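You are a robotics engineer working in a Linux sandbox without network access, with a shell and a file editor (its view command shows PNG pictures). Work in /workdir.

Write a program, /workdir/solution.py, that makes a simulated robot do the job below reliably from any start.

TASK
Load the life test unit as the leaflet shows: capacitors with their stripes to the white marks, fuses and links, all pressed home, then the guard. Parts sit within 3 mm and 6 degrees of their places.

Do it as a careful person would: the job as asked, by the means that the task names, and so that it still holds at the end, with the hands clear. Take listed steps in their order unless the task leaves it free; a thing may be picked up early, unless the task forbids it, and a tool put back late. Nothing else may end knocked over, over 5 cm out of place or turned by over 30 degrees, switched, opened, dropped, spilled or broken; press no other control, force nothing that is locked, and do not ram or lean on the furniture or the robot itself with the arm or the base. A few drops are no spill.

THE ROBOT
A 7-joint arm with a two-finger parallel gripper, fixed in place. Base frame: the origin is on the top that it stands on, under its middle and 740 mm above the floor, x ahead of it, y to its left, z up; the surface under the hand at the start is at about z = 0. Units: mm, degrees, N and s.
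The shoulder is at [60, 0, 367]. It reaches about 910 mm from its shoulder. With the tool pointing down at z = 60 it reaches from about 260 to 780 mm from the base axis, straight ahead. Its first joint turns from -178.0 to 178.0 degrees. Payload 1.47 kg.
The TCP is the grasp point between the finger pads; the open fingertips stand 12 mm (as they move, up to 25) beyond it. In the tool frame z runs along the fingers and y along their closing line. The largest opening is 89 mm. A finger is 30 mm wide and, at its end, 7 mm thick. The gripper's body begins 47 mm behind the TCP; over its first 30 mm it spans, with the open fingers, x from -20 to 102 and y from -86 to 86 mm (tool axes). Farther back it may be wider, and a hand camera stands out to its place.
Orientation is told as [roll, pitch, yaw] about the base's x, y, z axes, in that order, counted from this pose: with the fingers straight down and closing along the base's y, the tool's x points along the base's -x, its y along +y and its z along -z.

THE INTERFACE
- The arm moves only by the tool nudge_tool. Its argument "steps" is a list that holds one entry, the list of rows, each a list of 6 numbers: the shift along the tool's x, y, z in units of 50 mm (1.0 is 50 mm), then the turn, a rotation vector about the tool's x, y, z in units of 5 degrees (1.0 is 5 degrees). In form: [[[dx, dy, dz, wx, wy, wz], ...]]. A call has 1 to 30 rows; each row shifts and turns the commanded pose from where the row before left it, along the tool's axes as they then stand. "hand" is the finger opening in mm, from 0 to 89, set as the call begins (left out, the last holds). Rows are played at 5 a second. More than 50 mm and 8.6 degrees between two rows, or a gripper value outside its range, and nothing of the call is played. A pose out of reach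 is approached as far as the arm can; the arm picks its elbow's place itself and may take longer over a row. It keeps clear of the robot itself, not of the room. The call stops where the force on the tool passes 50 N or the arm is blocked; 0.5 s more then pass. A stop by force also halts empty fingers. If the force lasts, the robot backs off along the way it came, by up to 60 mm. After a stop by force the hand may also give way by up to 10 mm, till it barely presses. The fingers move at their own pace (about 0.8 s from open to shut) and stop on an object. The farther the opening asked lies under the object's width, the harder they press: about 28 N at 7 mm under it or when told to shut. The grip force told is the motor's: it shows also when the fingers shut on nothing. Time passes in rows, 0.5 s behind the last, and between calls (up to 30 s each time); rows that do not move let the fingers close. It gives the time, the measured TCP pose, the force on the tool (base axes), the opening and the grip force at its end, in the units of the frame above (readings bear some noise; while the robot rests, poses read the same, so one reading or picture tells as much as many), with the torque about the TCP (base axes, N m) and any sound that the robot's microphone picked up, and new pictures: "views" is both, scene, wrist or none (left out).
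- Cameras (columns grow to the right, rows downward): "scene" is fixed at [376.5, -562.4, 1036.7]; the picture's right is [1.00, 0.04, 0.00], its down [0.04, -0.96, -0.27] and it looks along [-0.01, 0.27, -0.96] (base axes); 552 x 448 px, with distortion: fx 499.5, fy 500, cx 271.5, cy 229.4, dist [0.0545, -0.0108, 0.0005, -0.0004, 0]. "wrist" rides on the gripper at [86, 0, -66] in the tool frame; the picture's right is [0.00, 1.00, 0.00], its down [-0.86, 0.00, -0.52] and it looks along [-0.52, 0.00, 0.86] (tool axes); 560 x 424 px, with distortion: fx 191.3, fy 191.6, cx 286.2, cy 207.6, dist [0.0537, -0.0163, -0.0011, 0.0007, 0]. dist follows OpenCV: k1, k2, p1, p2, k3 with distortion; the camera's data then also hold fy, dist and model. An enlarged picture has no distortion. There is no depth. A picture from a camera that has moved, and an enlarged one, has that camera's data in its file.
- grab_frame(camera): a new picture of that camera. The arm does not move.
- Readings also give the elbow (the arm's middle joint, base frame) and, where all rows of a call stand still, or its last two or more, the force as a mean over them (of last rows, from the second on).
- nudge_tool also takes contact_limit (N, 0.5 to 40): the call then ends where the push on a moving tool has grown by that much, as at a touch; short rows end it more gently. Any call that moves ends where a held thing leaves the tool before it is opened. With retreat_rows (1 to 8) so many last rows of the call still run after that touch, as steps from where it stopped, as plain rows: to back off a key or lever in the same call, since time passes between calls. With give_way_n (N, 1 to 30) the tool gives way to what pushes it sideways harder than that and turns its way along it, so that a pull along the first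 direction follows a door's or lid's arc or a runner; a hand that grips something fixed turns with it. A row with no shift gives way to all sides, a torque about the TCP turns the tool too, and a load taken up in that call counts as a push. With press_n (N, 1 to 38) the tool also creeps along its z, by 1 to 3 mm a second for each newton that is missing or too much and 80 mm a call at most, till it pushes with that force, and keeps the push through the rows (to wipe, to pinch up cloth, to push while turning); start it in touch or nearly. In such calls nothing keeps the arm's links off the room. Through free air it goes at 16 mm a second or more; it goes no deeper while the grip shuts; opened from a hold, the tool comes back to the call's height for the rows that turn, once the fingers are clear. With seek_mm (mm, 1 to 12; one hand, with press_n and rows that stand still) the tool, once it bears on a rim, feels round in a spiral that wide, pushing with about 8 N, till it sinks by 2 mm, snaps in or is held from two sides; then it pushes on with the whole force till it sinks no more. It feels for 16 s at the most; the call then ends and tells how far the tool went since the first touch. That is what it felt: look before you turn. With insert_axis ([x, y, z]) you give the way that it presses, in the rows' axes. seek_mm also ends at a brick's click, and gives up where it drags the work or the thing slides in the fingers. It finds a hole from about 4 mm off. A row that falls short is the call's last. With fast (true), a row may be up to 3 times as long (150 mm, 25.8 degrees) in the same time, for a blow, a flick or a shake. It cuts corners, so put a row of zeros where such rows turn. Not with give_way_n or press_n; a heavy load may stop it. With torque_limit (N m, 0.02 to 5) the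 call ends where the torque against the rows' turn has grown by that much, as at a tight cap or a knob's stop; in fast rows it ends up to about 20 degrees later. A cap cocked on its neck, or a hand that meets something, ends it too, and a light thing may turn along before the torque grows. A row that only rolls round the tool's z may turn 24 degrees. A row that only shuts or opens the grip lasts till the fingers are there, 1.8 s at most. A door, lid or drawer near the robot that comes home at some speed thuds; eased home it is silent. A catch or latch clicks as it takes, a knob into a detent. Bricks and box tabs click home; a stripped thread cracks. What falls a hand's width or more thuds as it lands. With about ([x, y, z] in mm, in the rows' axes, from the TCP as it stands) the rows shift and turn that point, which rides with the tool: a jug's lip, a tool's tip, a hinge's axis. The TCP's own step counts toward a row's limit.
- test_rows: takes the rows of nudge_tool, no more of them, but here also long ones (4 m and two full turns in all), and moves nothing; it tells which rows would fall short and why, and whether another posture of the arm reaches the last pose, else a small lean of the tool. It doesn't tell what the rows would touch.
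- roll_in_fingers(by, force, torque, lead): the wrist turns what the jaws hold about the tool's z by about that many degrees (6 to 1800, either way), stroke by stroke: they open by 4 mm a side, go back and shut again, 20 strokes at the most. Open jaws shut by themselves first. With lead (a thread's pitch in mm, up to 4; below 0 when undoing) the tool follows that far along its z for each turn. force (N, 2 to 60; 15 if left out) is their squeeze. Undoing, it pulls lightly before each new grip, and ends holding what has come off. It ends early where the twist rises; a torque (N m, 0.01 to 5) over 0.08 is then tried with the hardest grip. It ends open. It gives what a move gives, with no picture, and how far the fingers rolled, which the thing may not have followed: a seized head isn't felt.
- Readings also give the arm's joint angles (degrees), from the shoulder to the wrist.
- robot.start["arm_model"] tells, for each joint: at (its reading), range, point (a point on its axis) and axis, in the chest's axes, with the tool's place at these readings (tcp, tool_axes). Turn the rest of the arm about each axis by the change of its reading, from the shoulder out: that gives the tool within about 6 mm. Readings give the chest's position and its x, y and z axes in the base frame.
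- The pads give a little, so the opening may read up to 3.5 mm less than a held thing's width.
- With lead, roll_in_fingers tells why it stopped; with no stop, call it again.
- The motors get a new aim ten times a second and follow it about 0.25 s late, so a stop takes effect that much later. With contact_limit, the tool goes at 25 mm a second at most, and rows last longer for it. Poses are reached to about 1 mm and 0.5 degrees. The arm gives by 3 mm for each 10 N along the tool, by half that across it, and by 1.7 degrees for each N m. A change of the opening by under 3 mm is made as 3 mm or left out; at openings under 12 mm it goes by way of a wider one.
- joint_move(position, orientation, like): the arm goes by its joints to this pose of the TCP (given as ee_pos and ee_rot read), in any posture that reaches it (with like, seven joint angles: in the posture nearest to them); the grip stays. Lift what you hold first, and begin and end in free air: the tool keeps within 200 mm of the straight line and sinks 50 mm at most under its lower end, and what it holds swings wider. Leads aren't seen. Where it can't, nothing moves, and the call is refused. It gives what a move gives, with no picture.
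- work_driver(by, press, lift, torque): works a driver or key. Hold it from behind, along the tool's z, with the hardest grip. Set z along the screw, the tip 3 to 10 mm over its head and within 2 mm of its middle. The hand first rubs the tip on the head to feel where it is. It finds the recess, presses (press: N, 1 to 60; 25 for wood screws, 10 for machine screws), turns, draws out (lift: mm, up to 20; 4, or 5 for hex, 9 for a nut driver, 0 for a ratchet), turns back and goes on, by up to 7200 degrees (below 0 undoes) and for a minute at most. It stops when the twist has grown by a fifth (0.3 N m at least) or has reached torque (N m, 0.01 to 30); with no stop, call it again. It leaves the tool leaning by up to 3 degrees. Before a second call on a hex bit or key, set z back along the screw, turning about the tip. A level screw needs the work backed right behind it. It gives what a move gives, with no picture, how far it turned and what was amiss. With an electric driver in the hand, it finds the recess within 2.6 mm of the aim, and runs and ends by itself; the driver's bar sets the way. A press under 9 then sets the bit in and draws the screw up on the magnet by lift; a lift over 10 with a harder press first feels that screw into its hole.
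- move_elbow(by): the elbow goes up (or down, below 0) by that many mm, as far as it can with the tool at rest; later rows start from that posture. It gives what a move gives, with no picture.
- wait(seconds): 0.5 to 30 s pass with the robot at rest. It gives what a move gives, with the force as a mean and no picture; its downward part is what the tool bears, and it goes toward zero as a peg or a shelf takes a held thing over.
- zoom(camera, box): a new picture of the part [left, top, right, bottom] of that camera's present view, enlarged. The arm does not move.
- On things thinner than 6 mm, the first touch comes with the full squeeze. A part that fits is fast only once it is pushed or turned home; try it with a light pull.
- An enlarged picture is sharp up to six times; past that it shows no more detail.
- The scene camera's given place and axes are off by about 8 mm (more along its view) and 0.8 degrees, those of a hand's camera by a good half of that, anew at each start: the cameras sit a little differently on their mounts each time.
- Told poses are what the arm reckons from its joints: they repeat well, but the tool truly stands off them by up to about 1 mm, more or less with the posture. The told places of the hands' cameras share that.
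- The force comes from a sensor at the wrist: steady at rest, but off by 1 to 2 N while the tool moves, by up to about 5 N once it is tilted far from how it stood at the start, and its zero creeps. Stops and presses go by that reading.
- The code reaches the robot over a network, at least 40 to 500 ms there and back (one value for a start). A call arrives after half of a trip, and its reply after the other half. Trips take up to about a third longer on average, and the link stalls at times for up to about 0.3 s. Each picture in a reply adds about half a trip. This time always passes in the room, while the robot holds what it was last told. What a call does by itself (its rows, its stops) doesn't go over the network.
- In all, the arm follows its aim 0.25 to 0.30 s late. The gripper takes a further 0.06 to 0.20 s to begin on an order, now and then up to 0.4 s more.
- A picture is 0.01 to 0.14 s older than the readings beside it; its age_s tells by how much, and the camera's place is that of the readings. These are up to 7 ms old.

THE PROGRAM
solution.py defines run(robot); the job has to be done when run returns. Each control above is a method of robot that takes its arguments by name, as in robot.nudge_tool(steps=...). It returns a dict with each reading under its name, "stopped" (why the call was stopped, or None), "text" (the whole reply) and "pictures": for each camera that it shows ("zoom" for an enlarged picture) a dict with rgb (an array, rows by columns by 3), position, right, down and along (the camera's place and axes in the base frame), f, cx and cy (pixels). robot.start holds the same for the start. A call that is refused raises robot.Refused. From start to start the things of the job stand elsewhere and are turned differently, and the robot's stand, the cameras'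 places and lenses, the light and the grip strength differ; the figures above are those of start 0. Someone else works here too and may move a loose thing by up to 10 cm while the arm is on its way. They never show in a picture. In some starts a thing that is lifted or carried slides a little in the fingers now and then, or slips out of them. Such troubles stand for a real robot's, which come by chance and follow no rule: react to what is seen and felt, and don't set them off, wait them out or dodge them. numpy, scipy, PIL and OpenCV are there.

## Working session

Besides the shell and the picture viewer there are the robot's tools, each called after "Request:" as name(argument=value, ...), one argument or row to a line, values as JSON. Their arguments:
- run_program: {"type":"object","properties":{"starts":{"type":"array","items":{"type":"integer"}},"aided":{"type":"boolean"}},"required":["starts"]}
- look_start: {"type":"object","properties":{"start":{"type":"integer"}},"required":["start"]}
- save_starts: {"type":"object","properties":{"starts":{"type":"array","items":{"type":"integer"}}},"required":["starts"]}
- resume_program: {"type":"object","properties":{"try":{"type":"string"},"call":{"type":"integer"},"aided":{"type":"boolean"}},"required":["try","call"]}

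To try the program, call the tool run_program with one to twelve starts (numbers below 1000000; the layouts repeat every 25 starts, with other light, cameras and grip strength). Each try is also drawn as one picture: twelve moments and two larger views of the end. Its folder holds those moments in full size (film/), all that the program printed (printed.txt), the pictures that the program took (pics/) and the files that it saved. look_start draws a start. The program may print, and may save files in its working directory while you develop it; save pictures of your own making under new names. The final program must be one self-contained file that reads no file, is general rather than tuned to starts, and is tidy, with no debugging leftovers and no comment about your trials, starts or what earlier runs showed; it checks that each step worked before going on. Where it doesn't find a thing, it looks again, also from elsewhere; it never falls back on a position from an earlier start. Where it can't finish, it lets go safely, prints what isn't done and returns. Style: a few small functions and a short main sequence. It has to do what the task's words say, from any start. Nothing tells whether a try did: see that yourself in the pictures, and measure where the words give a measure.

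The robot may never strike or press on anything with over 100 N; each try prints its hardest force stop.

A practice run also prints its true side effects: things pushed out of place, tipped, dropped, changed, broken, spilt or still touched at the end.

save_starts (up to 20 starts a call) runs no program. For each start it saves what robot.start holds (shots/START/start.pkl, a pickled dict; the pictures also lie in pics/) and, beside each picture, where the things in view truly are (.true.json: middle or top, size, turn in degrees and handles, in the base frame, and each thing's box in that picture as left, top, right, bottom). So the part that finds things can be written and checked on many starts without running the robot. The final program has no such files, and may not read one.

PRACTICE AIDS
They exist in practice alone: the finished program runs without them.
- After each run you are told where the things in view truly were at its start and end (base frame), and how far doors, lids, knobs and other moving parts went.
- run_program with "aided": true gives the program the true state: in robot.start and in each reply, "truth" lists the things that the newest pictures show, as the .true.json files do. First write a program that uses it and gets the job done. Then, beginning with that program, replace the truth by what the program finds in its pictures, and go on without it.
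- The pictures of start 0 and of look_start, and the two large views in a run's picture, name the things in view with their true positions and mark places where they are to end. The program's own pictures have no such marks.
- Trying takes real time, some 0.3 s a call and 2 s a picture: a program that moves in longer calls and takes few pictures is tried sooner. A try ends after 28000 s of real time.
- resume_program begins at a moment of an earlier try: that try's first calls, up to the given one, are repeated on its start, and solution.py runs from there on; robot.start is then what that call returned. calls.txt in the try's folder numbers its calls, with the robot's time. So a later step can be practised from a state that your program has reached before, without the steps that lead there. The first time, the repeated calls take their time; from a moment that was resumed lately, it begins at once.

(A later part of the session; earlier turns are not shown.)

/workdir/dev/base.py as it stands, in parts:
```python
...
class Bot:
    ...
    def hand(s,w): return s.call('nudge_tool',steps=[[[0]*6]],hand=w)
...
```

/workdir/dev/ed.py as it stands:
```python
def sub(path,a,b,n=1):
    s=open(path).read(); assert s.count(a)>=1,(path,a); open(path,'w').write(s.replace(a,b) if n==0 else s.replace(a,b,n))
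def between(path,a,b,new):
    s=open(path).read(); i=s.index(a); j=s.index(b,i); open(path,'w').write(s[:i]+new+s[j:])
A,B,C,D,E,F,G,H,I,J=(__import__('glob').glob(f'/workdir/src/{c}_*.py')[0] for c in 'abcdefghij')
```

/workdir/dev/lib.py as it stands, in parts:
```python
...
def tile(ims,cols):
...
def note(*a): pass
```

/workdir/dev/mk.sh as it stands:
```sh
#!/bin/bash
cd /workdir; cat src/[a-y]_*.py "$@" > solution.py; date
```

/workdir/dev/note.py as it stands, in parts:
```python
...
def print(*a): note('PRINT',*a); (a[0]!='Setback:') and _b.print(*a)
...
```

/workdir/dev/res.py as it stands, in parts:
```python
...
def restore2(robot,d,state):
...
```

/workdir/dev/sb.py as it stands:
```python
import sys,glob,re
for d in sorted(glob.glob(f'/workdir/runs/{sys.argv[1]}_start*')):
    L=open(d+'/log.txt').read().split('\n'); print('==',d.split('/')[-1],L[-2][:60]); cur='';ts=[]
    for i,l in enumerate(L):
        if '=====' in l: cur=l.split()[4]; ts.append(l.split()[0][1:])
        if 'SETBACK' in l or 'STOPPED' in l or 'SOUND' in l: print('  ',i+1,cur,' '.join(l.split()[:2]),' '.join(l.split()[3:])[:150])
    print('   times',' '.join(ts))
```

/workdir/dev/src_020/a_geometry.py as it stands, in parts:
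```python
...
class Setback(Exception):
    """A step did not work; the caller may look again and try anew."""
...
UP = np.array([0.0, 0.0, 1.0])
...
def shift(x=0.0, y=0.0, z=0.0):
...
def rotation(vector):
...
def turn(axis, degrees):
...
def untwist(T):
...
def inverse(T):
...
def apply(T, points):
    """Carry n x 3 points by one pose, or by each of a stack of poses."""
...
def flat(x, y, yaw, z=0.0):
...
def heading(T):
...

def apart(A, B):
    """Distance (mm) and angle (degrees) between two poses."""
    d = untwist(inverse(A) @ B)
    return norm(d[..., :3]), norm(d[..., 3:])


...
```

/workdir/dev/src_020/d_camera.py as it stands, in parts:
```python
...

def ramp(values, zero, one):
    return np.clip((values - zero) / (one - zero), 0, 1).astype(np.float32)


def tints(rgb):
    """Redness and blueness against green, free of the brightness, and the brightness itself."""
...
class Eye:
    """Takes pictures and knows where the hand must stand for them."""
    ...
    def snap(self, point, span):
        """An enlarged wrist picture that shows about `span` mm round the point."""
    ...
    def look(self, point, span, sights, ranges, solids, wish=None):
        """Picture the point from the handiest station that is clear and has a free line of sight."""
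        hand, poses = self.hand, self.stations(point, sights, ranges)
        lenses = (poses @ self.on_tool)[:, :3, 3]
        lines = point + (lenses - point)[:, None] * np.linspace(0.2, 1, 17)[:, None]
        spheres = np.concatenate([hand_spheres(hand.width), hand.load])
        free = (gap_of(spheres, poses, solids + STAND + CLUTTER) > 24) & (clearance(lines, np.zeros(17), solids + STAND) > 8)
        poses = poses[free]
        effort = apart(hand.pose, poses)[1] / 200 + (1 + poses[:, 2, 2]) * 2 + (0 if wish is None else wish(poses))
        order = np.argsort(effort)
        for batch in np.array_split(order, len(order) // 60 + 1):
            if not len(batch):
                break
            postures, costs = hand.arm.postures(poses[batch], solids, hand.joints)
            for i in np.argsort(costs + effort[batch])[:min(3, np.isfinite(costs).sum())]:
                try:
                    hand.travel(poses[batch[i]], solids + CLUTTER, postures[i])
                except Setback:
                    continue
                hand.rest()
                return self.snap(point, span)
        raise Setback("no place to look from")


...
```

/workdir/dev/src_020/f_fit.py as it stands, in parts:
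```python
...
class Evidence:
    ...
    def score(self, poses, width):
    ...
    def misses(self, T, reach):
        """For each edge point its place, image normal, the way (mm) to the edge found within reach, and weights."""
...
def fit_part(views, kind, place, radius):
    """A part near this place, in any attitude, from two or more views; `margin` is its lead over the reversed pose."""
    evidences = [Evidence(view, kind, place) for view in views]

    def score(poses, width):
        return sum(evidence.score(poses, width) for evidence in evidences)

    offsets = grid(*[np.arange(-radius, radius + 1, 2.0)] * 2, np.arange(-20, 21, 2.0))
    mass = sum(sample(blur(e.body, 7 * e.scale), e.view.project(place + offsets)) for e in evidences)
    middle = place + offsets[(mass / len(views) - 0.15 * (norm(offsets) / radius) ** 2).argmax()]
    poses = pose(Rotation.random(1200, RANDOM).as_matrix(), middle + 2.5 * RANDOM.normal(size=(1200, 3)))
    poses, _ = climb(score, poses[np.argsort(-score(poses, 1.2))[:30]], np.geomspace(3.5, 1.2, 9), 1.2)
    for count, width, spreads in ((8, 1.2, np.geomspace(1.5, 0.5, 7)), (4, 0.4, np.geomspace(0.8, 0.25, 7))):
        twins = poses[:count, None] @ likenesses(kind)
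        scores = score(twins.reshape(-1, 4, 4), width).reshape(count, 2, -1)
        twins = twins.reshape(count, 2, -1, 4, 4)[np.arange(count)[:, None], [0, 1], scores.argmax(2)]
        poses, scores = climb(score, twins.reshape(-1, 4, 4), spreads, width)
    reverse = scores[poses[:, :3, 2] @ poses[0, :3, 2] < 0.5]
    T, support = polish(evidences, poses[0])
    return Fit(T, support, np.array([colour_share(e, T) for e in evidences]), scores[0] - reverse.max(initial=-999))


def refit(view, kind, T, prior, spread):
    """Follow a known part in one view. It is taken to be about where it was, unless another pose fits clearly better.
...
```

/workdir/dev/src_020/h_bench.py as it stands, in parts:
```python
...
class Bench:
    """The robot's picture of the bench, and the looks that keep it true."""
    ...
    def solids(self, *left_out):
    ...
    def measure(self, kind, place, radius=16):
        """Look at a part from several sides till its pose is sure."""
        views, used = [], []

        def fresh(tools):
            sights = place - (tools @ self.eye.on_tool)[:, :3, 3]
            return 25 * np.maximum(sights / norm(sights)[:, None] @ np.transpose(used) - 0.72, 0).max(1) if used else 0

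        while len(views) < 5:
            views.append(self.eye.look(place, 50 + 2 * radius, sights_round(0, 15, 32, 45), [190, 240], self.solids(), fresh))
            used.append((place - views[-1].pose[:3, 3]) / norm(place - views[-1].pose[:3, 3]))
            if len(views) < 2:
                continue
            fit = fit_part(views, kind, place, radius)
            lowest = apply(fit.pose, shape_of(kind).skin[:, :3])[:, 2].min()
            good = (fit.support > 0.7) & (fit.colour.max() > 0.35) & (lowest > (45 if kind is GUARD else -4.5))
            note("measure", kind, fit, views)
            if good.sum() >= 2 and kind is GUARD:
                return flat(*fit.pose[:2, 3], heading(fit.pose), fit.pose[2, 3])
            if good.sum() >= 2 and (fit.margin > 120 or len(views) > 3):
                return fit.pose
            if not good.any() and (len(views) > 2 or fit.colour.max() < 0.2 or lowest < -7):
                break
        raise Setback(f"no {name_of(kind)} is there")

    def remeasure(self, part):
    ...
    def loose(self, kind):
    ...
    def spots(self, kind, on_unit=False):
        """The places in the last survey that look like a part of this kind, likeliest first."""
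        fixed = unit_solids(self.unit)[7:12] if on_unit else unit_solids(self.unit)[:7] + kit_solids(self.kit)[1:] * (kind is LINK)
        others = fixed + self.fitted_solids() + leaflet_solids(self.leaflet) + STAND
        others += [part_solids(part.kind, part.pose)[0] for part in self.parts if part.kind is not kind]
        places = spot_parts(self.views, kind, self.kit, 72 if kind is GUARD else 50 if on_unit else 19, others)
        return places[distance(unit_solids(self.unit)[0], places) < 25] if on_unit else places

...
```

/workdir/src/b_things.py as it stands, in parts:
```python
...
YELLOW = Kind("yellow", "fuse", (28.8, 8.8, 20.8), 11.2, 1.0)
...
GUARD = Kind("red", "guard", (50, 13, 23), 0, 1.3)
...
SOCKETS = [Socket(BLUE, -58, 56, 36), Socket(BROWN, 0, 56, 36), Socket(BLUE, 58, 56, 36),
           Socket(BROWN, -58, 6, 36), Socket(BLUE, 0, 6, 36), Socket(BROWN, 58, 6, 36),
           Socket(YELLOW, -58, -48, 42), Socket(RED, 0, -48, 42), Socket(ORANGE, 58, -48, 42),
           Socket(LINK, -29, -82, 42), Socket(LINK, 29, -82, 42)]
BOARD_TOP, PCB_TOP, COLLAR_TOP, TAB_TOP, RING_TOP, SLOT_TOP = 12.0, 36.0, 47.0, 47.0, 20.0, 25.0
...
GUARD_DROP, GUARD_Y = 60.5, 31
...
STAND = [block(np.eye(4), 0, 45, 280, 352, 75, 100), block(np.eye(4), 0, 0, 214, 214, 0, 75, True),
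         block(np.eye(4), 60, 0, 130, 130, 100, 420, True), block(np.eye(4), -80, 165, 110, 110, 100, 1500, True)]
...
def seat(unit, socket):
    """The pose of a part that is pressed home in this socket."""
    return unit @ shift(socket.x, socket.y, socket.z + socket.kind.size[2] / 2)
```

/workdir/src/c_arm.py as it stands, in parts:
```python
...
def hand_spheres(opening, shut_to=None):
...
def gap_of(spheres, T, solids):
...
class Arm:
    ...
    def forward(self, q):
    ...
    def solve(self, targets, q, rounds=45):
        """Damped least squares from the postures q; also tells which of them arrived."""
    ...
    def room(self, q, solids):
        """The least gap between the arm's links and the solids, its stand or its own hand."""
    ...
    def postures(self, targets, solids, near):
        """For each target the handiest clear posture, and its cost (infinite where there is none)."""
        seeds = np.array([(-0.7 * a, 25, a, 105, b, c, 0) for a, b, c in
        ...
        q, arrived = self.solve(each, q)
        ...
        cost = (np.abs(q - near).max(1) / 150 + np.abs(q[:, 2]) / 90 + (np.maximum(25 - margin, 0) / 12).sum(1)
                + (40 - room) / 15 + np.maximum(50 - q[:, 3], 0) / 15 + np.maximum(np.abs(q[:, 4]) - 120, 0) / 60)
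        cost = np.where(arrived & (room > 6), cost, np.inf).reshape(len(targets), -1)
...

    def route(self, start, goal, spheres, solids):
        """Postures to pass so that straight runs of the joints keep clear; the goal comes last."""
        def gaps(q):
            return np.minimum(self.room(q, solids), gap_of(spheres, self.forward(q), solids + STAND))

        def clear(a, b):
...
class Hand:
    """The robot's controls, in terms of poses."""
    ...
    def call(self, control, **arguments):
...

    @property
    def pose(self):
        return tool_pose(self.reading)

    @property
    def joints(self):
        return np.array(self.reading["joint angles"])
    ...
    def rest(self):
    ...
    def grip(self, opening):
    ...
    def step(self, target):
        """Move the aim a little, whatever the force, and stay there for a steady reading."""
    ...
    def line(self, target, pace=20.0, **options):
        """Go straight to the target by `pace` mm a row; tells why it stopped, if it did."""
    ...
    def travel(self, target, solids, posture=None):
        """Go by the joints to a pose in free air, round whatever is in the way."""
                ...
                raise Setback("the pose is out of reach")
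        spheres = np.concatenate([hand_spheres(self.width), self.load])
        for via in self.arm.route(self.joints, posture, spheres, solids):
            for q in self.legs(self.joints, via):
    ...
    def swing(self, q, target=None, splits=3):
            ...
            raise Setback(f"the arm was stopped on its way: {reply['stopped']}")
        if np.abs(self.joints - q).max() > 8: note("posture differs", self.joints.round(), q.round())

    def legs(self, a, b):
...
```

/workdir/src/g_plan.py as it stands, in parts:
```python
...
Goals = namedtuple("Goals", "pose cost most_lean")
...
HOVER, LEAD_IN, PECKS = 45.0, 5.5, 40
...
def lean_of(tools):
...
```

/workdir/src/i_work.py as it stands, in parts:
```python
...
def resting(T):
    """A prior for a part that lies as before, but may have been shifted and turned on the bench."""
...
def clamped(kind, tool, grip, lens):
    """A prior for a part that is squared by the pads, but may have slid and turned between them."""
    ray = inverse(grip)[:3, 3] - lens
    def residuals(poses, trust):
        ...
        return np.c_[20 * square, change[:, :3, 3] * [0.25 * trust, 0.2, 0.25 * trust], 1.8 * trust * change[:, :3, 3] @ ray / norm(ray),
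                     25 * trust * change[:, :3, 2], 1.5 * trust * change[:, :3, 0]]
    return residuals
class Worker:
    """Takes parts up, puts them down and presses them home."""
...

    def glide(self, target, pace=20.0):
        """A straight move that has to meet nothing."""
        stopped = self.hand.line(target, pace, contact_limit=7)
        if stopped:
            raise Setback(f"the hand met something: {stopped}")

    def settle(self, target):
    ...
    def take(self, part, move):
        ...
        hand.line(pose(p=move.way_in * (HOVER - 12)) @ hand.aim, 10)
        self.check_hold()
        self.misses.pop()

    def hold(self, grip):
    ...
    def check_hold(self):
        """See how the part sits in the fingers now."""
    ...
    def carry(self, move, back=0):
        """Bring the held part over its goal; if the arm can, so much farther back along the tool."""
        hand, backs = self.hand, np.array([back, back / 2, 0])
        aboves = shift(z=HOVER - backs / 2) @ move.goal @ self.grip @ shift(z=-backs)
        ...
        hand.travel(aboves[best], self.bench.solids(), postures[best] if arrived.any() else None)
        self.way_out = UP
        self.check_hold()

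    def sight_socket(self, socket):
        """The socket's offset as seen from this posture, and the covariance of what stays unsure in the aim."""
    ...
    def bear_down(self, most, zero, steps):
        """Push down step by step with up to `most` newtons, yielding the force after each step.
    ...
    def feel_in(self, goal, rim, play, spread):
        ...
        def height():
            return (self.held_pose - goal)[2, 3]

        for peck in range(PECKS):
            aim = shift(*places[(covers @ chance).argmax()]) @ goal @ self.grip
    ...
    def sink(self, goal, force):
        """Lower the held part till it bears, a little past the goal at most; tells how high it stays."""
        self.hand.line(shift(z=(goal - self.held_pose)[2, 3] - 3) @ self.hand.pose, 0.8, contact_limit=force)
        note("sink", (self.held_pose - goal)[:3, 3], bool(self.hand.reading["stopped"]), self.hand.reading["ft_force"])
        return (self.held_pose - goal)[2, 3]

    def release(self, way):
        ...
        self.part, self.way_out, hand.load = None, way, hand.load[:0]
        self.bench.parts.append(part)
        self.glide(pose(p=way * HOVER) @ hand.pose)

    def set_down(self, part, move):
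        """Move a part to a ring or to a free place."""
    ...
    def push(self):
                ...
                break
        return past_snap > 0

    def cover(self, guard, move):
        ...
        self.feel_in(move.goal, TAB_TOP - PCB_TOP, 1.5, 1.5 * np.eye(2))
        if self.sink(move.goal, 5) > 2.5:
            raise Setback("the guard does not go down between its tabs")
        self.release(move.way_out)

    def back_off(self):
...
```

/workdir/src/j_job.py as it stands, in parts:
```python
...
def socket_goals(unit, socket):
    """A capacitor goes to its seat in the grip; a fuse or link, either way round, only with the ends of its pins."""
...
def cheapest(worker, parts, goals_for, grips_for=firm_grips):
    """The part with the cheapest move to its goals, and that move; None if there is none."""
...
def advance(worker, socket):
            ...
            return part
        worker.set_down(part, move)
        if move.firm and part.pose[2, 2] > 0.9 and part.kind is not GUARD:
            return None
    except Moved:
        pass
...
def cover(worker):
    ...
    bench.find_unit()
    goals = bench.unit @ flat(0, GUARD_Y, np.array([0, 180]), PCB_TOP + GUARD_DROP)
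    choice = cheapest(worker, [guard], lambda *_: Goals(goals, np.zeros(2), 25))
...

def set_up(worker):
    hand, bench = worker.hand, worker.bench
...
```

```bash
cd /workdir; python dev/sb.py 026 | cut -c1-170 | grep -v "50 N"; grep -v "  push\|  ease\|settle\|before press\|find_unit\|posture differs" runs/026_start104/log.txt | sed -n '/===== 6/,/===== 8/p' | cut -c1-200 | awk '{$2="";$3="";print}' | head -60
```

```text
== 026_start100 t1356 c778 cpu175  END wall 2237.94
   24 0 t209 c119 STOPPED nudge_tool stopped in row 4: the held thing left the tool; the commanded pose is now the measured one
   26 0 t210 c120 SETBACK the part has slipped out
   237 5 t990 c576 SETBACK no brown capacitor is there
   281 6 t1198 c691 STOPPED nudge_tool stopped in row 4: the held thing left the tool; the commanded pose is now the measured one
   283 6 t1200 c692 SETBACK the part has slipped out
   292 6 t1277 c733 STOPPED nudge_tool stopped in row 4: the held thing left the tool; the commanded pose is now the measured one
   294 6 t1278 c734 SETBACK the part has slipped out
   304 6 t1351 c775 STOPPED nudge_tool stopped in row 4: the held thing left the tool; the commanded pose is now the measured one
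   306 6 t1352 c776 SETBACK the part has slipped out
   times 0 182 392 540 718 842 967 1173
== 026_start101 t1820 c1134 cpu198  END wall 2752.49
   71 1 t366 c227 STOPPED nudge_tool stopped in row 4: the held thing left the tool; the commanded pose is now the measured one
   73 1 t368 c228 SETBACK the part has slipped out
   145 3 t626 c394 SETBACK joint_move was refused: it found no way there; nothing moved
   437 9 t1633 c1034 SETBACK the goal of the move is not in free air
   449 9 t1718 c1081 SETBACK the goal of the move is not in free air
   461 9 t1799 c1128 SETBACK the goal of the move is not in free air
   times 0 166 292 498 617 895 1021 1223 1355 1492 1612
== 026_start102 t2253 c1461 cpu304  END wall 3340.93
   399 cover t1486 c948 SETBACK the guard does not go down between its tabs
   417 cover t1606 c1021 SETBACK the guard does not sit in its place
   442 cover t1836 c1177 SETBACK the guard is not to be found
   460 cover t2006 c1296 SETBACK the guard is not to be found
   490 cover t2248 c1459 SETBACK the guard is not to be found
   times 0 162 287 404 544 683 811 934 1061 1177 1300 1367 1437
== 026_start104 t2009 c1297 cpu229  END wall 3642.26
   178 4 t753 c477 STOPPED joint_move the held thing left the tool; the commanded pose is now the measured one
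   180 4 t753 c477 SETBACK the arm was stopped on its way: the held thing left the tool; the commanded pose is now the measured one
   191 4 t803 c514 SETBACK joint_move was refused: it found no way there; nothing moved
   305 6 t1244 c786 SETBACK the grip is not on the part
   355 7 t1454 c924 SETBACK the part has slipped out
   times 0 203 325 447 570 733 1059 1226 1414 1624 1741 1809 1940
== 026_start107 t2401 c1232 cpu224  END wall 3181.77
   179 3 t922 c462 SETBACK no brown capacitor is there
   260 4 t1313 c662 SETBACK the part in the fingers can't be made out
   times 0 217 458 667 903 1224 1783 1978 2067 2223
== 026_start109 t1649 c1156 cpu188  END wall 2530.95
   111 2 t438 c310 SETBACK joint_move was refused: it found no way there; nothing moved
   times 0 153 281 425 594 701 932 1043 1151 1261 1371 1484 1586
== 026_start112 t1646 c996 cpu139  END wall 3465.65
   300 8 t1186 c710 SETBACK no orange fuse is there
   times 0 182 308 434 564 679 816 943 1045 1169 1375 1450 1574
== 026_start116 t1728 c1088 cpu184  END wall 3551.82
   times 0 164 284 419 633 803 974 1137 1255 1336 1459 1541 1660
== 026_start121 t1352 c900 cpu130  END wall 2870.25
   times 0 154 274 399 512 644 762 882 954 1028 1151 1218 1286
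== 026_start123 t2401 c1291 cpu208  END wall 4852.37
   282 5 t1304 c691 SETBACK the hand met something: stopped in row 1: the force on the tool changed by as much as was asked; the commanded pose now lies on the row's line
   462 8 t1961 c1051 SETBACK the grip is not on the part
   times 0 203 407 563 701 839 1203 1562 1658 1945 2185 2282 2373
t1226   ===== 6 call 775
t1226   MOVE socket6 yellow fuse [767.41 45.46 15.8 ] False True 6.49 0.96 0.00 0.00 [565.1 226. 16. 69.3 -69.3 -69.3] 28.80 38.80
t1233   [089] hover yellow fuse at [767.5 45.4 15.7] z[ 0.16 0.99 -0. ] sup 0.89 col 1.0 mar 0 0.20 0.76 | err [-0.3 -0.2 -1.3] tilt 90 yaw 171/171
t1242   down True [1.07 0.18 2.69] [-0.9, 0.4, 0.9] PROBE F[-0.2 -1.1 -2.4] r[ 9. 27. -12.] up[-0.01 0.01 -1. ] q[ 4. 74. -1. 47. -0. 59. -77.]
t1244   grip 0.00 28.80 22.90 [-0.8, 0.5, 0.0]
t1244   PRINT Setback: the grip is not on the part
t1244   SETBACK the grip is not on the part
t1285   [090] measure guard at [732.5 180.7 72. ] z[-0. 0.01 -1. ] sup [0.91 0.98] col [0.96 0.98] mar 80 | err [-0.4 0.4 48.5] tilt 0 yaw 0/0
t1294   [091] measure yellow fuse at [785.4 43.6 15.6] z[0.17 0.99 0. ] sup [0.92 0.89] col [0.99 1. ] mar 646 | err [-0.6 0. -1.5] tilt 90 yaw 170/170
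t1294   stock []
t1294   MOVE socket6 yellow fuse [785.38 43.55 15.56] False True 8.41 7.67 7.50 0.13 [535.2 226.2 16. 69.3 -69.3 -69.3] 28.80 38.80
t1301   [092] hover yellow fuse at [785.4 43.6 15.5] z[ 0.16 0.99 -0. ] sup 0.91 col 1.0 mar 0 0.08 0.38 | err [-0.6 0. -1.5] tilt 90 yaw 170/171
t1305   down False [-1.11 -0.72 0.71] [-0.9, 0.4, -0.1]
t1307   grip 28.80 28.80 27.90 [-0.7, 0.6, 0.0]
t1311   [093] held yellow fuse at [784.8 43.8 58.2] z[ 0.17 0.98 -0.05] sup 0.84 col 1.0 mar 0 [ 2.2 -2.4 -0.3 2.9 -0. -0. ] | err [-1.2 0.3 -0.6] tilt 94 yaw 170/170
t1317   [094] held yellow fuse at [536.3 226.7 60.4] z[-1. -0. -0.03] sup 0.9 col 1.0 mar 0 [-0.3 -1.5 -1.2 1.7 0.3 -0.1] | err [ 0.9 -0.3 -1.4] tilt 91 yaw -90/-90
t1324   sink [ 1.06 0.24 -1.28] True [-0.7, 0.6, 0.4]
t1335   [095] measure yellow fuse at [535.5 226.6 15.3] z[-1. -0. -0.01] sup [0.85 1. ] col [1. 0.97] mar 736 | err [ 0.1 -0.3 -1.7] tilt 90 yaw -90/-90
t1335   MOVE socket6 yellow fuse [535.51 226.63 15.27] True True 6.66 38.31 52.51 -0.79 [ 432. 17.2 57.8 -0.2 0. -179.8] 28.80 38.80
t1347   [096] hover yellow fuse at [535. 226.8 15.2] z[-1. -0. -0.01] sup 1.0 col 1.0 mar 0 0.51 0.52 | err [-0.4 -0.2 -1.8] tilt 90 yaw -90/-90
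t1352   down False [-0.18 0.42 0.16] [-0.8, 1.0, -0.1]
t1353   grip 28.80 28.80 27.40 [-0.5, 0.7, 0.4]
t1358   [097] held yellow fuse at [534.1 227.6 59.4] z[-1. -0. -0.01] sup 1.0 col 1.0 mar 0 [-1.3 -0.3 -0.3 -0.2 -0.2 0.1] | err [-1.3 0.6 -1.5] tilt 90 yaw -90/-90
t1366   [098] held yellow fuse at [433.1 -15. 107.4] z[ 0. -0.01 1. ] sup 0.92 col 0.94 mar 0 [-1. 0.2 -1.8 -0.4 -0.3 0.2] | err [ 1.1 -0.9 -1.2] tilt 3 yaw -180/-180
t1366   [099] sight socket6 1 [ 0.54 -0.04] 0.29
t1376   peck 1.50 [ 0.1 -0.36 4.8 ] True [ 0.1 0. 0.6 -0.04 0. 0.01]
t1378   peck 3.50 [ 0.1 -0.46 4.6 ] True [ 0.1 -0.1 0.3 -0.05 0.01 0.02]
t1383   sink [ 0.2 -1.08 0.4 ] True [-0.7, 0.2, 0.7]
t1397   touch [0.28 0.51 6.2 ] [-0.9, 0.9, 0.7]
t1414   [101] home yellow fuse at [432.2 17.6 52.1] z[0. 0.01 1. ] sup 0.81 col 0.99 mar 0 True -0.70 [-0. 0.4 -0. -0.5 0.1 -0.1] | err [ 0.2 0.5 -0.5] tilt 0 yaw -180/0
t1414   ===== 7 call 899
t1414   MOVE socket7 red fuse [724.94 270.22 10.22] True True 7.94 18.72 52.51 -0.79 [ 490.2 17.4 57.7 -0.2 0. -179.8] 28.80 38.80
t1427   [102] hover red fuse at [725. 275.5 10.2] z[-0.37 -0.85 0.38] sup 0.54 col 0.81 mar 0 5.33 12.35 | err [-0.9 1.3 3. ] tilt 90 yaw -24/-19
t1434   [103] measure red fuse at [725.1 273.6 4.1] z[-0.39 -0.92 -0.01] sup [0.9 0.95] col [0.85 0.97] mar 728 | err [-0.7 -0.3 -0.9] tilt 90 yaw -24/-23
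t1434   MOVE socket7 red fuse [725.11 273.57 4.07] False True 7.47 8.20 7.50 0.13 [535.2 226.2 16. 69.3 -69.3 -69.3] 28.80 38.80
t1443   [104] hover red fuse at [724.8 274.1 4.1] z[-0.39 -0.92 -0.01] sup 0.92 col 0.97 mar 0 0.66 0.15 | err [-1. 0.3 -0.9] tilt 90 yaw -24/-23
t1447   down False [-0.09 -0. 0.88] [-0.7, 0.6, 0.3]
t1450   grip 28.80 28.80 27.80 [-1.3, 0.6, 2.2]
t1454   PRINT Setback: the part has slipped out
t1454   SETBACK the part has slipped out
t1494   [105] measure red fuse at [732.8 283.5 3.5] z[-0.11 -0.99 -0.01] sup [0.85 0.9 ] col [0.98 0.97] mar 825 | err [-0.6 0. -1.4] tilt 90 yaw -7/-6
t1494   stock []
t1494   MOVE socket7 red fuse [732.79 283.47 3.51] False True 7.38 8.10 7.50 0.13 [595.1 225.5 16. 69.3 -69.3 -69.3] 28.80 38.80
t1502   [106] hover red fuse at [732.5 283.3 3.5] z[-0.12 -0.99 -0.02] sup 0.8 col 0.98 mar 0 0.28 0.72 | err [-0.8 -0.1 -1.4] tilt 90 yaw -7/-7
t1507   down False [ 0.57 -0.28 0.19] [-0.7, 0.8, 0.3]
t1508   grip 28.80 28.80 28.70 [-0.8, 0.7, 0.5]
t1513   [107] held red fuse at [732.3 284.1 47.9] z[-0.11 -0.99 -0.01] sup 0.88 col 1.0 mar 0 [-0.5 -0.1 -0.1 0.2 -0.1 0.3] | err [-1. -0.3 -1.1] tilt 90 yaw -6/-7
t1519   [108] held red fuse at [594.1 225.8 59.4] z[-1. -0. 0.02] sup 0.86 col 0.99 mar 0 [-0.4 -2. 0.4 -0.9 0. 0.1] | err [-0.3 0.8 0.3] tilt 85 yaw -90/-90
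t1524   sink [-0.04 0.29 0.47] True [-0.3, 0.5, 0.6]
t1535   [109] measure red fuse at [593.8 225.8 15.3] z[-1. -0.01 -0. ] sup [0.88 0.98] col [0.95 0.95] mar 773 | err [-0.6 0.8 -1.7] tilt 90 yaw -90/91
t1535   MOVE socket7 red fuse [593.81 225.75 15.29] True True 6.35 37.56 52.51 -0.79 [490.1 17.4 57.7 0. 0.1 0.3] 28.80 38.80
t1545   [110] hover red fuse at [593.1 225.3 15.3] z[-1. -0. 0.01] sup 1.0 col 0.99 mar 0 0.83 0.58 | err [-1.3 0.3 -1.8] tilt 90 yaw -90/90
t1550   down False [ 0.08 0.49 -0.11] [-0.9, 0.5, 0.2]
t1551   grip 29.20 28.80 28.10 [-0.8, 0.5, 0.4]
t1555   [111] held red fuse at [593.1 226.6 59.5] z[-1. -0.01 0. ] sup 1.0 col 0.97 mar 0 [ 1.1 0.4 -0.1 0.3 0.2 0.1] | err [-1.3 0.6 -1.5] tilt 90 yaw -90/90
t1563   [112] held red fuse at [490.2 -13.1 106.9] z[-0. -0.07 1. ] sup 1.0 col 0.96 mar 0 [ 0.9 1.7 -2.1 4. -0.2 -0. ] | err [ 0.2 1.3 -0.7] tilt 4 yaw -180/0
t1563   [113] sight socket7 1 [0.31 0.02] 0.29
t1572   peck 1.50 [0.04 0.26 4.93] True [ 0.2 -0.1 0.5 0.03 0.01 0.01]
t1574   peck 3.50 [0.09 0.06 4.93] True [ 0. -0.1 0.7 -0.01 0.01 -0.01]
t1578   peck 1.50 [ 0.22 -0.71 4.58] True [ 0. -0.1 0.2 0.03 -0.01 -0.01]
```

```bash
cd /workdir; cp -r src dev/src_026; python - <<'E'
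exec(open('dev/ed.py').read())
# arm: gaps helper, folded elbow
sub(C,'''    def route(self, start, goal, spheres, solids):
        """Postures to pass so that straight runs of the joints keep clear; the goal comes last."""
        def gaps(q):
            return np.minimum(self.room(q, solids), gap_of(spheres, self.forward(q), solids + STAND))
''','''    def gaps(self, q, spheres, solids):
        """The least gap round the arm and round the spheres that ride on its tool."""
        return np.minimum(self.room(q, solids), gap_of(spheres, self.forward(q), solids + STAND))

    def route(self, start, goal, spheres, solids):
        """Postures to pass so that straight runs of the joints keep clear; the goal comes last."""
        def gaps(q):
            return self.gaps(q, spheres, solids)
''')
sub(C,'''+ (40 - room) / 15 + np.maximum(50 - q[:, 3], 0) / 15 + np.maximum(np.abs(q[:, 4]) - 120, 0) / 60)''',
'''+ (40 - room) / 15 + 2 * ramp(q[:, 3], 50, 20) + 3 * ramp(q[:, 3], 153, 167) + ramp(np.abs(q[:, 4]), 120, 180))''')
sub(C,'''    @property
    def wrench(self):''','''    @property
    def spheres(self):
        return np.concatenate([hand_spheres(self.width), self.load])

    @property
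    def wrench(self):''')
sub(C,'''        spheres = np.concatenate([hand_spheres(self.width), self.load])
        for via in self.arm.route(self.joints, posture, spheres, solids):''','''        for via in self.arm.route(self.joints, posture, self.spheres, solids):''')
sub(C,'''        if np.abs(self.joints - q).max() > 8: note("posture differs", self.joints.round(), q.round())
''','')
sub(D,'''        spheres = np.concatenate([hand_spheres(hand.width), hand.load])
        free = (gap_of(spheres, poses,''','''        free = (gap_of(hand.spheres, poses,''')
sub(D,'''def ramp(values, zero, one):
    return np.clip((values - zero) / (one - zero), 0, 1).astype(np.float32)


''','')
sub(A,'''def apart(A, B):''','''def ramp(values, zero, one):
    return np.clip((values - zero) / (one - zero), 0, 1).astype(np.float32)


def apart(A, B):''')
# guard fit upright
sub(F,'''        return sum(evidence.score(poses, width) for evidence in evidences)
''','''        return sum(evidence.score(poses, width) for evidence in evidences) - 1e4 * (kind is GUARD) * (1 - poses[:, 2, 2] ** 2)
''')
sub(F,'''"""A part near this place, in any attitude, from two or more views; `margin` is its lead over the reversed pose."""''',
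'''"""A part in any attitude, or the upright guard, near this place; `margin` is the lead over the reversed pose."""''')
sub(H,'fit.margin > 120','fit.margin > 230')
sub(H,'''        fixed = unit_solids''','''        if on_unit and kind is GUARD:
            return guard_seats(self.unit)[:1, :3, 3]
        fixed = unit_solids''')
sub(B,'''    return unit @ shift(socket.x, socket.y, socket.z + socket.kind.size[2] / 2)
''','''    return unit @ shift(socket.x, socket.y, socket.z + socket.kind.size[2] / 2)


def guard_seats(unit):
    """The poses of the guard's handle, either way round, when it stands between its tabs."""
    return unit @ flat(0, GUARD_Y, np.array([0, 180]), PCB_TOP + GUARD_DROP)
''')
# work
sub(I,'''25 * trust * change[:, :3, 2], 1.5 * trust * change[:, :3, 0]]''','''25 * change[:, :3, 2], 25 * change[:, :3, 0]]''')
sub(I,'''but may have slid and turned between them''','''but may have slid and tipped a little between them''')
sub(I,'''        """A straight move that has to meet nothing."""
        stopped = self.hand.line(target, pace, contact_limit=7)
        if stopped:
            raise Setback(f"the hand met something: {stopped}")
''','''        """A straight move that has to meet nothing; a jolt may stop it once."""
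        if self.hand.line(target, pace, contact_limit=7) and self.hand.line(target, pace / 4, contact_limit=7):
            raise Setback("the hand met something")
''')
sub(I,'''        self.check_hold()
        self.misses.pop()
''','''        self.check_hold()
''')
sub(I,'''        self.bench.parts.append(part)
        self.glide(''','''        self.bench.parts.append(part)
        self.misses.pop()
        self.glide(''')
between(I,'''        hand, backs = self.hand, np.array([back, back / 2, 0])''','''        self.way_out = UP
        self.check_hold()

    def sight_socket''','''        hand, backs, solids = self.hand, np.array([back, back / 2, 0, 0]), self.bench.solids()
        aboves = shift(z=HOVER - backs / 2 + [0, 0, 0, 25]) @ move.goal @ self.grip @ shift(z=-backs)
        postures, arrived = hand.arm.solve(aboves, np.tile(move.postures[1], (4, 1)), 15)
        best = np.argmax(np.minimum(hand.arm.gaps(postures, hand.spheres, solids), 5) + 100 * arrived)
        hand.travel(aboves[best], solids, postures[best] if arrived[best] else None)
''')
sub(I,'''        return past_snap > 0
''','''        return past_snap > 0 or bool(hand.reading["stopped"])
''')
sub(I,'''        if self.sink(move.goal, 5) > 2.5:
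            raise Setback("the guard does not go down between its tabs")
        self.release(move.way_out)
''','''        for force in self.bear_down(9, self.hand.rest(), 16):
            note("  lower", untwist(inverse(move.goal) @ self.held_pose).round(1), self.hand.wrench.round(2), force)
            if force > 5 and self.height_over(move.goal) < 2.5:
                break
        else:
            raise Setback("the guard does not go down between its tabs")
        self.hand.line(self.hand.pose)
        self.release(move.way_out)
        self.hand.rest()
        view = self.eye.snap(guard.place, 100)
        fit = refit(view, GUARD, move.goal, resting(move.goal), 2)
        far, angle = apart(move.goal, fit.pose)
        note("home", GUARD, fit, far, angle, [view])
        if fit.support < 0.6 or far > 3 or angle > 4:
            raise Setback("the guard does not sit in its place")
''')
sub(I,'''    def glide(self''','''    def height_over(self, goal):
        return (self.held_pose - goal)[2, 3]

    def glide(self''')
sub(I,'''            return (self.held_pose - goal)[2, 3]

        for peck''','''            return self.height_over(goal)

        for peck''')
sub(I,'''shift(z=(goal - self.held_pose)[2, 3] - 3)''','''shift(z=-self.height_over(goal) - 3)''')
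sub(I,'''self.hand.reading["ft_force"])
        return (self.held_pose - goal)[2, 3]''','''self.hand.reading["ft_force"])
        return self.height_over(goal)''')
sub(J,'''        worker.set_down(part, move)
        if move.firm and part.pose[2, 2] > 0.9 and part.kind is not GUARD:
            return None
''','''        worker.set_down(part, move)
''')
between(J,'''    goals = bench.unit @ flat(0, GUARD_Y''','''def set_up''','''    goals = guard_seats(bench.unit)
    if np.less(apart(goals, guard.pose), [[2.5], [3]]).all(0).any():
        return
    choice = cheapest(worker, [guard], lambda *_: Goals(goals, np.zeros(2), 25))
    if not choice:
        raise Setback("there is no way to take the guard")
    worker.cover(*choice)


''')
E
cat > /tmp/x.py <<'E'
import sys; sys.argv=['','021','025','026']; sys.path.insert(0,'/workdir/dev')
from st import *
print([(r['kind'][:2],int((r['ye']-r['yt']+180)%360-180),r['tilt']) for r in rows if 'cap' in r['kind'] and r['what']=='measure' and r['tilt']<20 and (r['sup']>.7).sum()>1])
E
python /tmp/x.py; cat dev/lib.py | head -40; sed -n 1,60p dev/sim.py
```

```text
[('bl', 0, 0.0), ('br', -1, 0.0), ('br', 1, 1.0), ('bl', -1, 0.0), ('br', -1, 0.0), ('bl', 1, 0.0), ('br', -2, 1.0), ('bl', -1, 0.0), ('br', 1, 9.0), ('br', 0, 0.0), ('bl', -1, 0.0), ('br', 0, 0.0), ('bl', 0, 0.0), ('bl', 0, 0.0), ('br', 0, 0.0), ('bl', 0, 2.0), ('bl', 0, 2.0), ('bl', 1, 0.0), ('br', 0, 0.0), ('bl', 1, 0.0), ('br', 1, 0.0), ('br', 0, 0.0)]
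import glob,pickle,json,time,os
for _f in sorted(glob.glob('/workdir/src/[a-y]_*.py')): exec(compile(open(_f).read(),_f,'exec'))
np.set_printoptions(precision=2,suppress=True,linewidth=170)
def wr(n,im): cv2.imwrite('/workdir/dev/'+n,np.ascontiguousarray(np.clip(im,0,255).astype('u1')[:,:,::-1]))
def start_of(s): return pickle.load(open(f'/workdir/shots/{s}/start.pkl','rb'))
def truth_of(s):
    return [t for t in json.load(open(f'/workdir/shots/{s}/pics/000_scene.true.json'))['things']]
def tile(ims,cols):
    ims=list(ims)
    while len(ims)%cols: ims.append(ims[0]*0)
    return np.vstack([np.hstack(ims[i:i+cols]) for i in range(0,len(ims),cols)])
def unpack(d,mount=np.eye(4),gains=1.0):
    R=d['told'][:3,:3]
    return View(dict(rgb=d['rgb'],right=R[:,0],down=R[:,1],along=R[:,2],position=d['told'][:3,3],f=d['f'],cx=d['centre'][0],cy=d['centre'][1]),mount,gains)
def data(s):
    f=sorted(glob.glob(f'/workdir/runs/*_start{s}/data.pkl'))[-1]
    return pickle.load(open(f,'rb'))
ORDER=[GUARD,BLUE,BROWN,BLUE,BROWN,BLUE,BROWN,YELLOW,RED,ORANGE,LINK,LINK]
def overlay(view,kind,T,size=240,span=62,text=''):
    e=Evidence(view,kind,T[:3,3]); _,_,px,run=e.outline(T[None]); c=view.project(T[:3,3]); k=size/(span*e.scale)
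    M=np.array([[k,0,size/2-k*c[0]],[0,k,size/2-k*c[1]]]); im=cv2.warpAffine(np.clip(view.rgb,0,255).astype('u1'),M,(size,size),flags=cv2.INTER_AREA)
    for p,r in zip(px,run):
        a,b=((p+s*r-c)*k+size/2 for s in (-.25,.25)); cv2.line(im,tuple(np.round(a*16).astype(int)),tuple(np.round(b*16).astype(int)),(0,255,0),1,cv2.LINE_AA,4)
    cv2.putText(im,text,(2,12),0,.42,(255,0,255),1,cv2.LINE_AA); return im
def centre_of(kind,T): return apply(T,[(0,0,-kind.pin_length/2 if kind is not GUARD else -24.5)])[0]
def scatter(sets,xr,yr,size=(900,640),step=(.2,.2)):
    im=np.full((size[1],size[0],3),255,'u1'); X=lambda x:((np.asarray(x)-xr[0])/(xr[1]-xr[0])*size[0]).astype(int); Y=lambda y:((yr[1]-np.asarray(y))/(yr[1]-yr[0])*size[1]).astype(int)
    for x in np.arange(np.ceil(xr[0]/step[0]),xr[1]/step[0])*step[0]: cv2.line(im,(int(X(x)),0),(int(X(x)),size[1]),(220,)*3); cv2.putText(im,f'{x:.1f}',(int(X(x)),size[1]-3),0,.4,(0,0,0))
    for y in np.arange(np.ceil(yr[0]/step[1]),yr[1]/step[1])*step[1]: cv2.line(im,(0,int(Y(y))),(size[0],int(Y(y))),(220,)*3); cv2.putText(im,f'{y:.1f}',(0,int(Y(y))),0,.4,(0,0,0))
    for x,y,c in sets:
        for a,b in zip(X(x),Y(y)): cv2.rectangle(im,(int(a),int(b)),(int(a)+1,int(b)+1),c,-1)
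    return im
def note(*a): pass
from lib import *
import sys
cv2.setNumThreads(1)
R=pickle.load(open('fits.pkl','rb'))
class H: pass
def world(s):
    d=data(s); kit,leaf=pickle.load(open('kits.pkl','rb'))[s]
    h=H(); h.arm=Arm(d['start']); h.joints=np.array([0,0,0,80,0,80,0.]); b=Bench(h,None); b.kit=kit; b.leaflet=leaf; b.unit=flat(*d['unit'][:2,3],heading(d['unit']))
    for r in R:
        if r['s']==s:
            T=shift(z=1)@r['T']
            if (s,r['i'])==(12,9): T=shift(*r['t']['centre'])@turn('z',r['t']['yaw'])@turn('x',90)@shift(z=5.6)
            if r['i']==0: T=flat(*T[:2,3],heading(T),72.5)
            b.parts.append(Part(ORDER[r['i']],T))
    return b,Worker(b)
def one(s):
    b,w=world(s); out=[]; T0=time.time()
    for i,so in enumerate(SOCKETS):
        o=f'{i}:'
        for _ in range(6):
            t0=time.time()
            try: part,m,last=next_move(w,so)
            except Setback:
                o+='NONE'; pickle.dump((b.kit,b.leaflet,b.unit,[(KINDS.index(p.kind),p.pose) for p in b.parts],[SOCKETS.index(x) for x in b.filled]),open(f'none_{s}_{i}.pkl','wb')); b.filled.append(so); break
            a,c=part.pose@m.grip,m.goal@m.grip
            o+=('' if part.kind is so.kind else f'({name_of(part.kind)})')+f"{m.cost:.0f}|{lean_of(a):.0f}>{lean_of(c):.0f}"+(('U' if c[2,0]>0 else 'D') if last and i>5 else '')+('!' if m.opening-m.width<10 else '')+(f'({time.time()-t0:.0f}s)' if time.time()-t0>8 else '')
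            part.pose=m.goal; w.hand.joints=m.postures[1]
            if last: b.parts.remove(part); b.filled.append(so); break
            o+='P,' if not m.firm else 'R,' if m.goal[2,2]>.9 else 'L,'
        out.append(o)
    if b.loose(GUARD):
        g=b.loose(GUARD)[0]; m=cheapest(w,[g],lambda *_:Goals(b.unit@flat(0,GUARD_Y,np.array([0,180]),PCB_TOP+GUARD_DROP),np.zeros(2),25)); out.append('G:'+(f'{m[1].cost:.0f}' if m else 'NONE'))
    print(s,f'[{time.time()-T0:.0f}s]',' '.join(out),flush=True)
if __name__=='__main__':
    from multiprocessing import Pool
    Pool(2).map(one,[int(a) for a in sys.argv[1:]] or range(25),1)
```

```bash
cd /workdir; cat > dev/e12.py <<'E'
import os
def _run(robot):
    n=int(os.getcwd().split('start')[-1]) if 'start' in os.getcwd() else -1
    var={'A':0}
    st=robot.start['pictures']['wrist']['f']
    note('cwd',os.getcwd(),st)
    for d,s in (('026_start100','0'),('025_start0','0')):
        p=f'/workdir/runs/{d}/start.pkl'
        if os.path.exists(p) and abs(_pickle.load(open(p,'rb'))['pictures']['wrist']['f']-st)<1e-6: break
    else: d=None
    if d:
        hand,eye,b=restore2(robot,d,s); w=Worker(b)
        hand.line(shift(z=max(0, 380 - hand.pose[2, 3])) @ hand.pose, 40)
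    else:
        hand=Hand(robot); w=Worker(Bench(hand,Eye(hand))); b=w.bench; eye=w.eye; set_up(w)
    var='A' if d=='026_start100' else 'B'
    part=b.loose(YELLOW)[0]; b.remeasure(part)
    _,move=cheapest(w,[part],lambda *_:socket_goals(b.unit,SOCKETS[6]))
    note('MOVE',var,move.width,lean_of(part.pose@move.grip))
    hand.grip(move.opening); hand.travel(pose(p=move.way_in*HOVER)@part.pose@move.grip,b.solids(),move.postures[0])
    tool=part.pose@move.grip; hand.line(pose(p=move.way_in*8)@tool,contact_limit=4); hand.line(tool,1.5,contact_limit=3)
    zero=hand.rest(); hand.grip(0); start=hand.pose; K=b.kit[:3,:3]
    def log(tag):
        d=hand.wrench-zero; tr=hand.call('grab_frame',camera='scene')['truth']
        t=[(x['centre'],x['yaw'],x['tilt']) for x in tr if 'yellow' in x['name'] or 'board' in x['name']]
        note(tag,((hand.aim-start)[:3,3]@K).round(1),((hand.pose-start)[:3,3]@K).round(1),round(heading(hand.pose@inverse(start)),1),(d[:3]@K).round(1),d[3:].round(2),hand.width,t)
    log('grip')
    slot=b.kit@shift(175,-25); local=inverse(slot)@part.pose
    pins=apply(local,[(-8,0,-20),(8,0,-20)]); pin=pins[np.abs(pins[:,1]).argmin()]; skew=(heading(local)+90)%180-90
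    note('pin',pin,skew)
    if var=='A':
        for i in range(5): hand.step(pose(p=K[:,0]*1.3)@hand.aim); log('slide')
        c=apply(slot,[(8.5,0,0)])[0]
        for i in range(6): hand.step(pose(p=c)@turn('z',-skew/6)@pose(p=-c)@hand.aim); log('turn')
    else:
        base=hand.aim; c=part.place-[0,0,15]
        for i in range(10):
            lift=(hand.pose-start)[2,3]+4
            for sgn in (1,-1):
                hand.step(shift(z=lift)@pose(p=c)@pose(rotation(part.pose[:3,1]*np.radians(4*sgn)))@pose(p=-c)@base)
            log('rock')
            if lift>16: break
    for i in range(7):
        if hand.step(shift(z=2.2)@hand.aim): break
        log('lift')
    hand.line(shift(z=30)@hand.aim,10); hand.rest(); log('end'); note('pic',[eye.snap(hand.pose[:3,3],120)])
E
dev/mk.sh dev/note.py dev/res.py dev/e12.py; ls runs/025_start0/*.pkl
```

```text
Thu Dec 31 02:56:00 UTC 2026
runs/025_start0/out.pkl
```

Request:
run_program(
  starts=[0,100],
  aided=true,
)

```text
start 0: the program crashed; ended at 0 s after 0 calls; force stops 0; side effects: none; picture: runs/027_start0/film.png
truly, at the start (base frame, mm): life test unit middle [393.0, -300.0, 30.0], turned -45.0 degrees; clear guard middle [646.0, -391.0, 48.0], turned -45.0 degrees; blue test capacitor middle [181.0, -202.0, 27.0], turned -11.0 degrees; brown test capacitor middle [326.0, -159.0, 25.0], turned -70.0 degrees; blue test capacitor middle [426.0, -32.0, 21.0], turned 34.0 degrees; brown test capacitor middle [243.0, -205.0, 25.0], turned -45.0 degrees; blue test capacitor middle [198.0, -60.0, 27.0], turned -148.0 degrees; brown test capacitor middle [305.0, -10.0, 25.0], turned 174.0 degrees; yellow plug-in fuse middle [526.0, -432.0, 30.0], turned 107.0 degrees; red plug-in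 fuse middle [336.0, -438.0, 10.0], turned -47.0 degrees; orange plug-in fuse middle [514.0, -571.0, 17.0], turned -137.0 degrees; white link plug middle [452.0, -152.0, 18.0], turned -175.0 degrees; white link plug middle [537.0, -588.0, 18.0], turned 21.0 degrees; leaflet middle [604.0, -23.0, 133.0], turned -45.0 degrees; life test kit board middle [414.0, -279.0, 13.0], turned -45.0 degrees; red banana plug middle [217.0, 69.0, 6.0], turned -45.0 degrees
truly, at the end (base frame, mm): life test unit middle [393.0, -300.0, 30.0], turned -45.0 degrees; clear guard middle [646.0, -391.0, 48.0], turned -45.0 degrees; blue test capacitor middle [181.0, -202.0, 27.0], turned -11.0 degrees; brown test capacitor middle [326.0, -159.0, 25.0], turned -70.0 degrees; blue test capacitor middle [426.0, -32.0, 21.0], turned 34.0 degrees; brown test capacitor middle [243.0, -205.0, 25.0], turned -45.0 degrees; blue test capacitor middle [198.0, -60.0, 27.0], turned -148.0 degrees; brown test capacitor middle [305.0, -10.0, 25.0], turned 174.0 degrees; yellow plug-in fuse middle [526.0, -432.0, 30.0], turned 107.0 degrees; red plug-in fuse middle [336.0, -438.0, 10.0], turned -47.0 degrees; orange plug-in fuse middle [514.0, -571.0, 17.0], turned -137.0 degrees; white link plug middle [452.0, -152.0, 18.0], turned -175.0 degrees; white link plug middle [537.0, -588.0, 18.0], turned 21.0 degrees; leaflet middle [604.0, -23.0, 133.0], turned -45.0 degrees; life test kit board middle [414.0, -279.0, 13.0], turned -45.0 degrees; red banana plug middle [217.0, 69.0, 6.0], turned -45.0 degrees
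Traceback (most recent call last):
  File "solution.py", line 2003, in run
    try: _run(robot)
         ~~~~^^^^^^^
  File "solution.py", line 2042, in _run
    note('cwd',os.getcwd(),st)
    ~~~~^^^^^^^^^^^^^^^^^^^^^^
  File "solution.py", line 1962, in note
    with open('log.txt','a') as f: f.write(f"t{h.reading['time']:.0f} c{_N.get('calls',0)} cpu{_time.process_time():.0f} {tag} "+' '.join(map(_fmt,a))+'\n')
                                               ^^^^^^^^^
AttributeError: 'NoneType' object has no attribute 'reading'

start 100: the program crashed; ended at 0 s after 0 calls; force stops 0; side effects: none; picture: runs/027_start100/film.png
truly, at the start (base frame, mm): life test unit middle [392.0, -301.0, 30.0], turned -45.0 degrees; clear guard middle [646.0, -391.0, 48.0], turned -45.0 degrees; blue test capacitor middle [181.0, -202.0, 27.0], turned -11.0 degrees; brown test capacitor middle [326.0, -159.0, 25.0], turned -70.0 degrees; blue test capacitor middle [426.0, -32.0, 21.0], turned 34.0 degrees; brown test capacitor middle [243.0, -205.0, 25.0], turned -46.0 degrees; blue test capacitor middle [197.0, -60.0, 27.0], turned -148.0 degrees; brown test capacitor middle [305.0, -10.0, 25.0], turned 174.0 degrees; yellow plug-in fuse middle [525.0, -432.0, 30.0], turned 107.0 degrees; red plug-in fuse middle [336.0, -438.0, 10.0], turned -47.0 degrees; orange plug-in fuse middle [514.0, -571.0, 17.0], turned -137.0 degrees; white link plug middle [452.0, -152.0, 18.0], turned -175.0 degrees; white link plug middle [537.0, -588.0, 18.0], turned 21.0 degrees; life test kit board middle [414.0, -279.0, 13.0], turned -45.0 degrees
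truly, at the end (base frame, mm): life test unit middle [392.0, -301.0, 30.0], turned -45.0 degrees; clear guard middle [646.0, -391.0, 48.0], turned -45.0 degrees; blue test capacitor middle [181.0, -202.0, 27.0], turned -11.0 degrees; brown test capacitor middle [326.0, -159.0, 25.0], turned -70.0 degrees; blue test capacitor middle [426.0, -32.0, 21.0], turned 34.0 degrees; brown test capacitor middle [243.0, -205.0, 25.0], turned -46.0 degrees; blue test capacitor middle [197.0, -60.0, 27.0], turned -148.0 degrees; brown test capacitor middle [305.0, -10.0, 25.0], turned 174.0 degrees; yellow plug-in fuse middle [525.0, -432.0, 30.0], turned 107.0 degrees; red plug-in fuse middle [336.0, -438.0, 10.0], turned -47.0 degrees; orange plug-in fuse middle [514.0, -571.0, 17.0], turned -137.0 degrees; white link plug middle [452.0, -152.0, 18.0], turned -175.0 degrees; white link plug middle [537.0, -588.0, 18.0], turned 21.0 degrees; life test kit board middle [414.0, -279.0, 13.0], turned -45.0 degrees
Traceback (most recent call last):
  File "solution.py", line 2003, in run
    try: _run(robot)
         ~~~~^^^^^^^
  File "solution.py", line 2042, in _run
    note('cwd',os.getcwd(),st)
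    ~~~~^^^^^^^^^^^^^^^^^^^^^^
  File "solution.py", line 1962, in note
    with open('log.txt','a') as f: f.write(f"t{h.reading['time']:.0f} c{_N.get('calls',0)} cpu{_time.process_time():.0f} {tag} "+' '.join(map(_fmt,a))+'\n')
                                               ^^^^^^^^^
AttributeError: 'NoneType' object has no attribute 'reading'
```

```bash
cd /workdir; sed -i "/note('cwd'/d" dev/e12.py; dev/mk.sh dev/note.py dev/res.py dev/e12.py
```

```text
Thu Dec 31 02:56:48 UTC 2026
```

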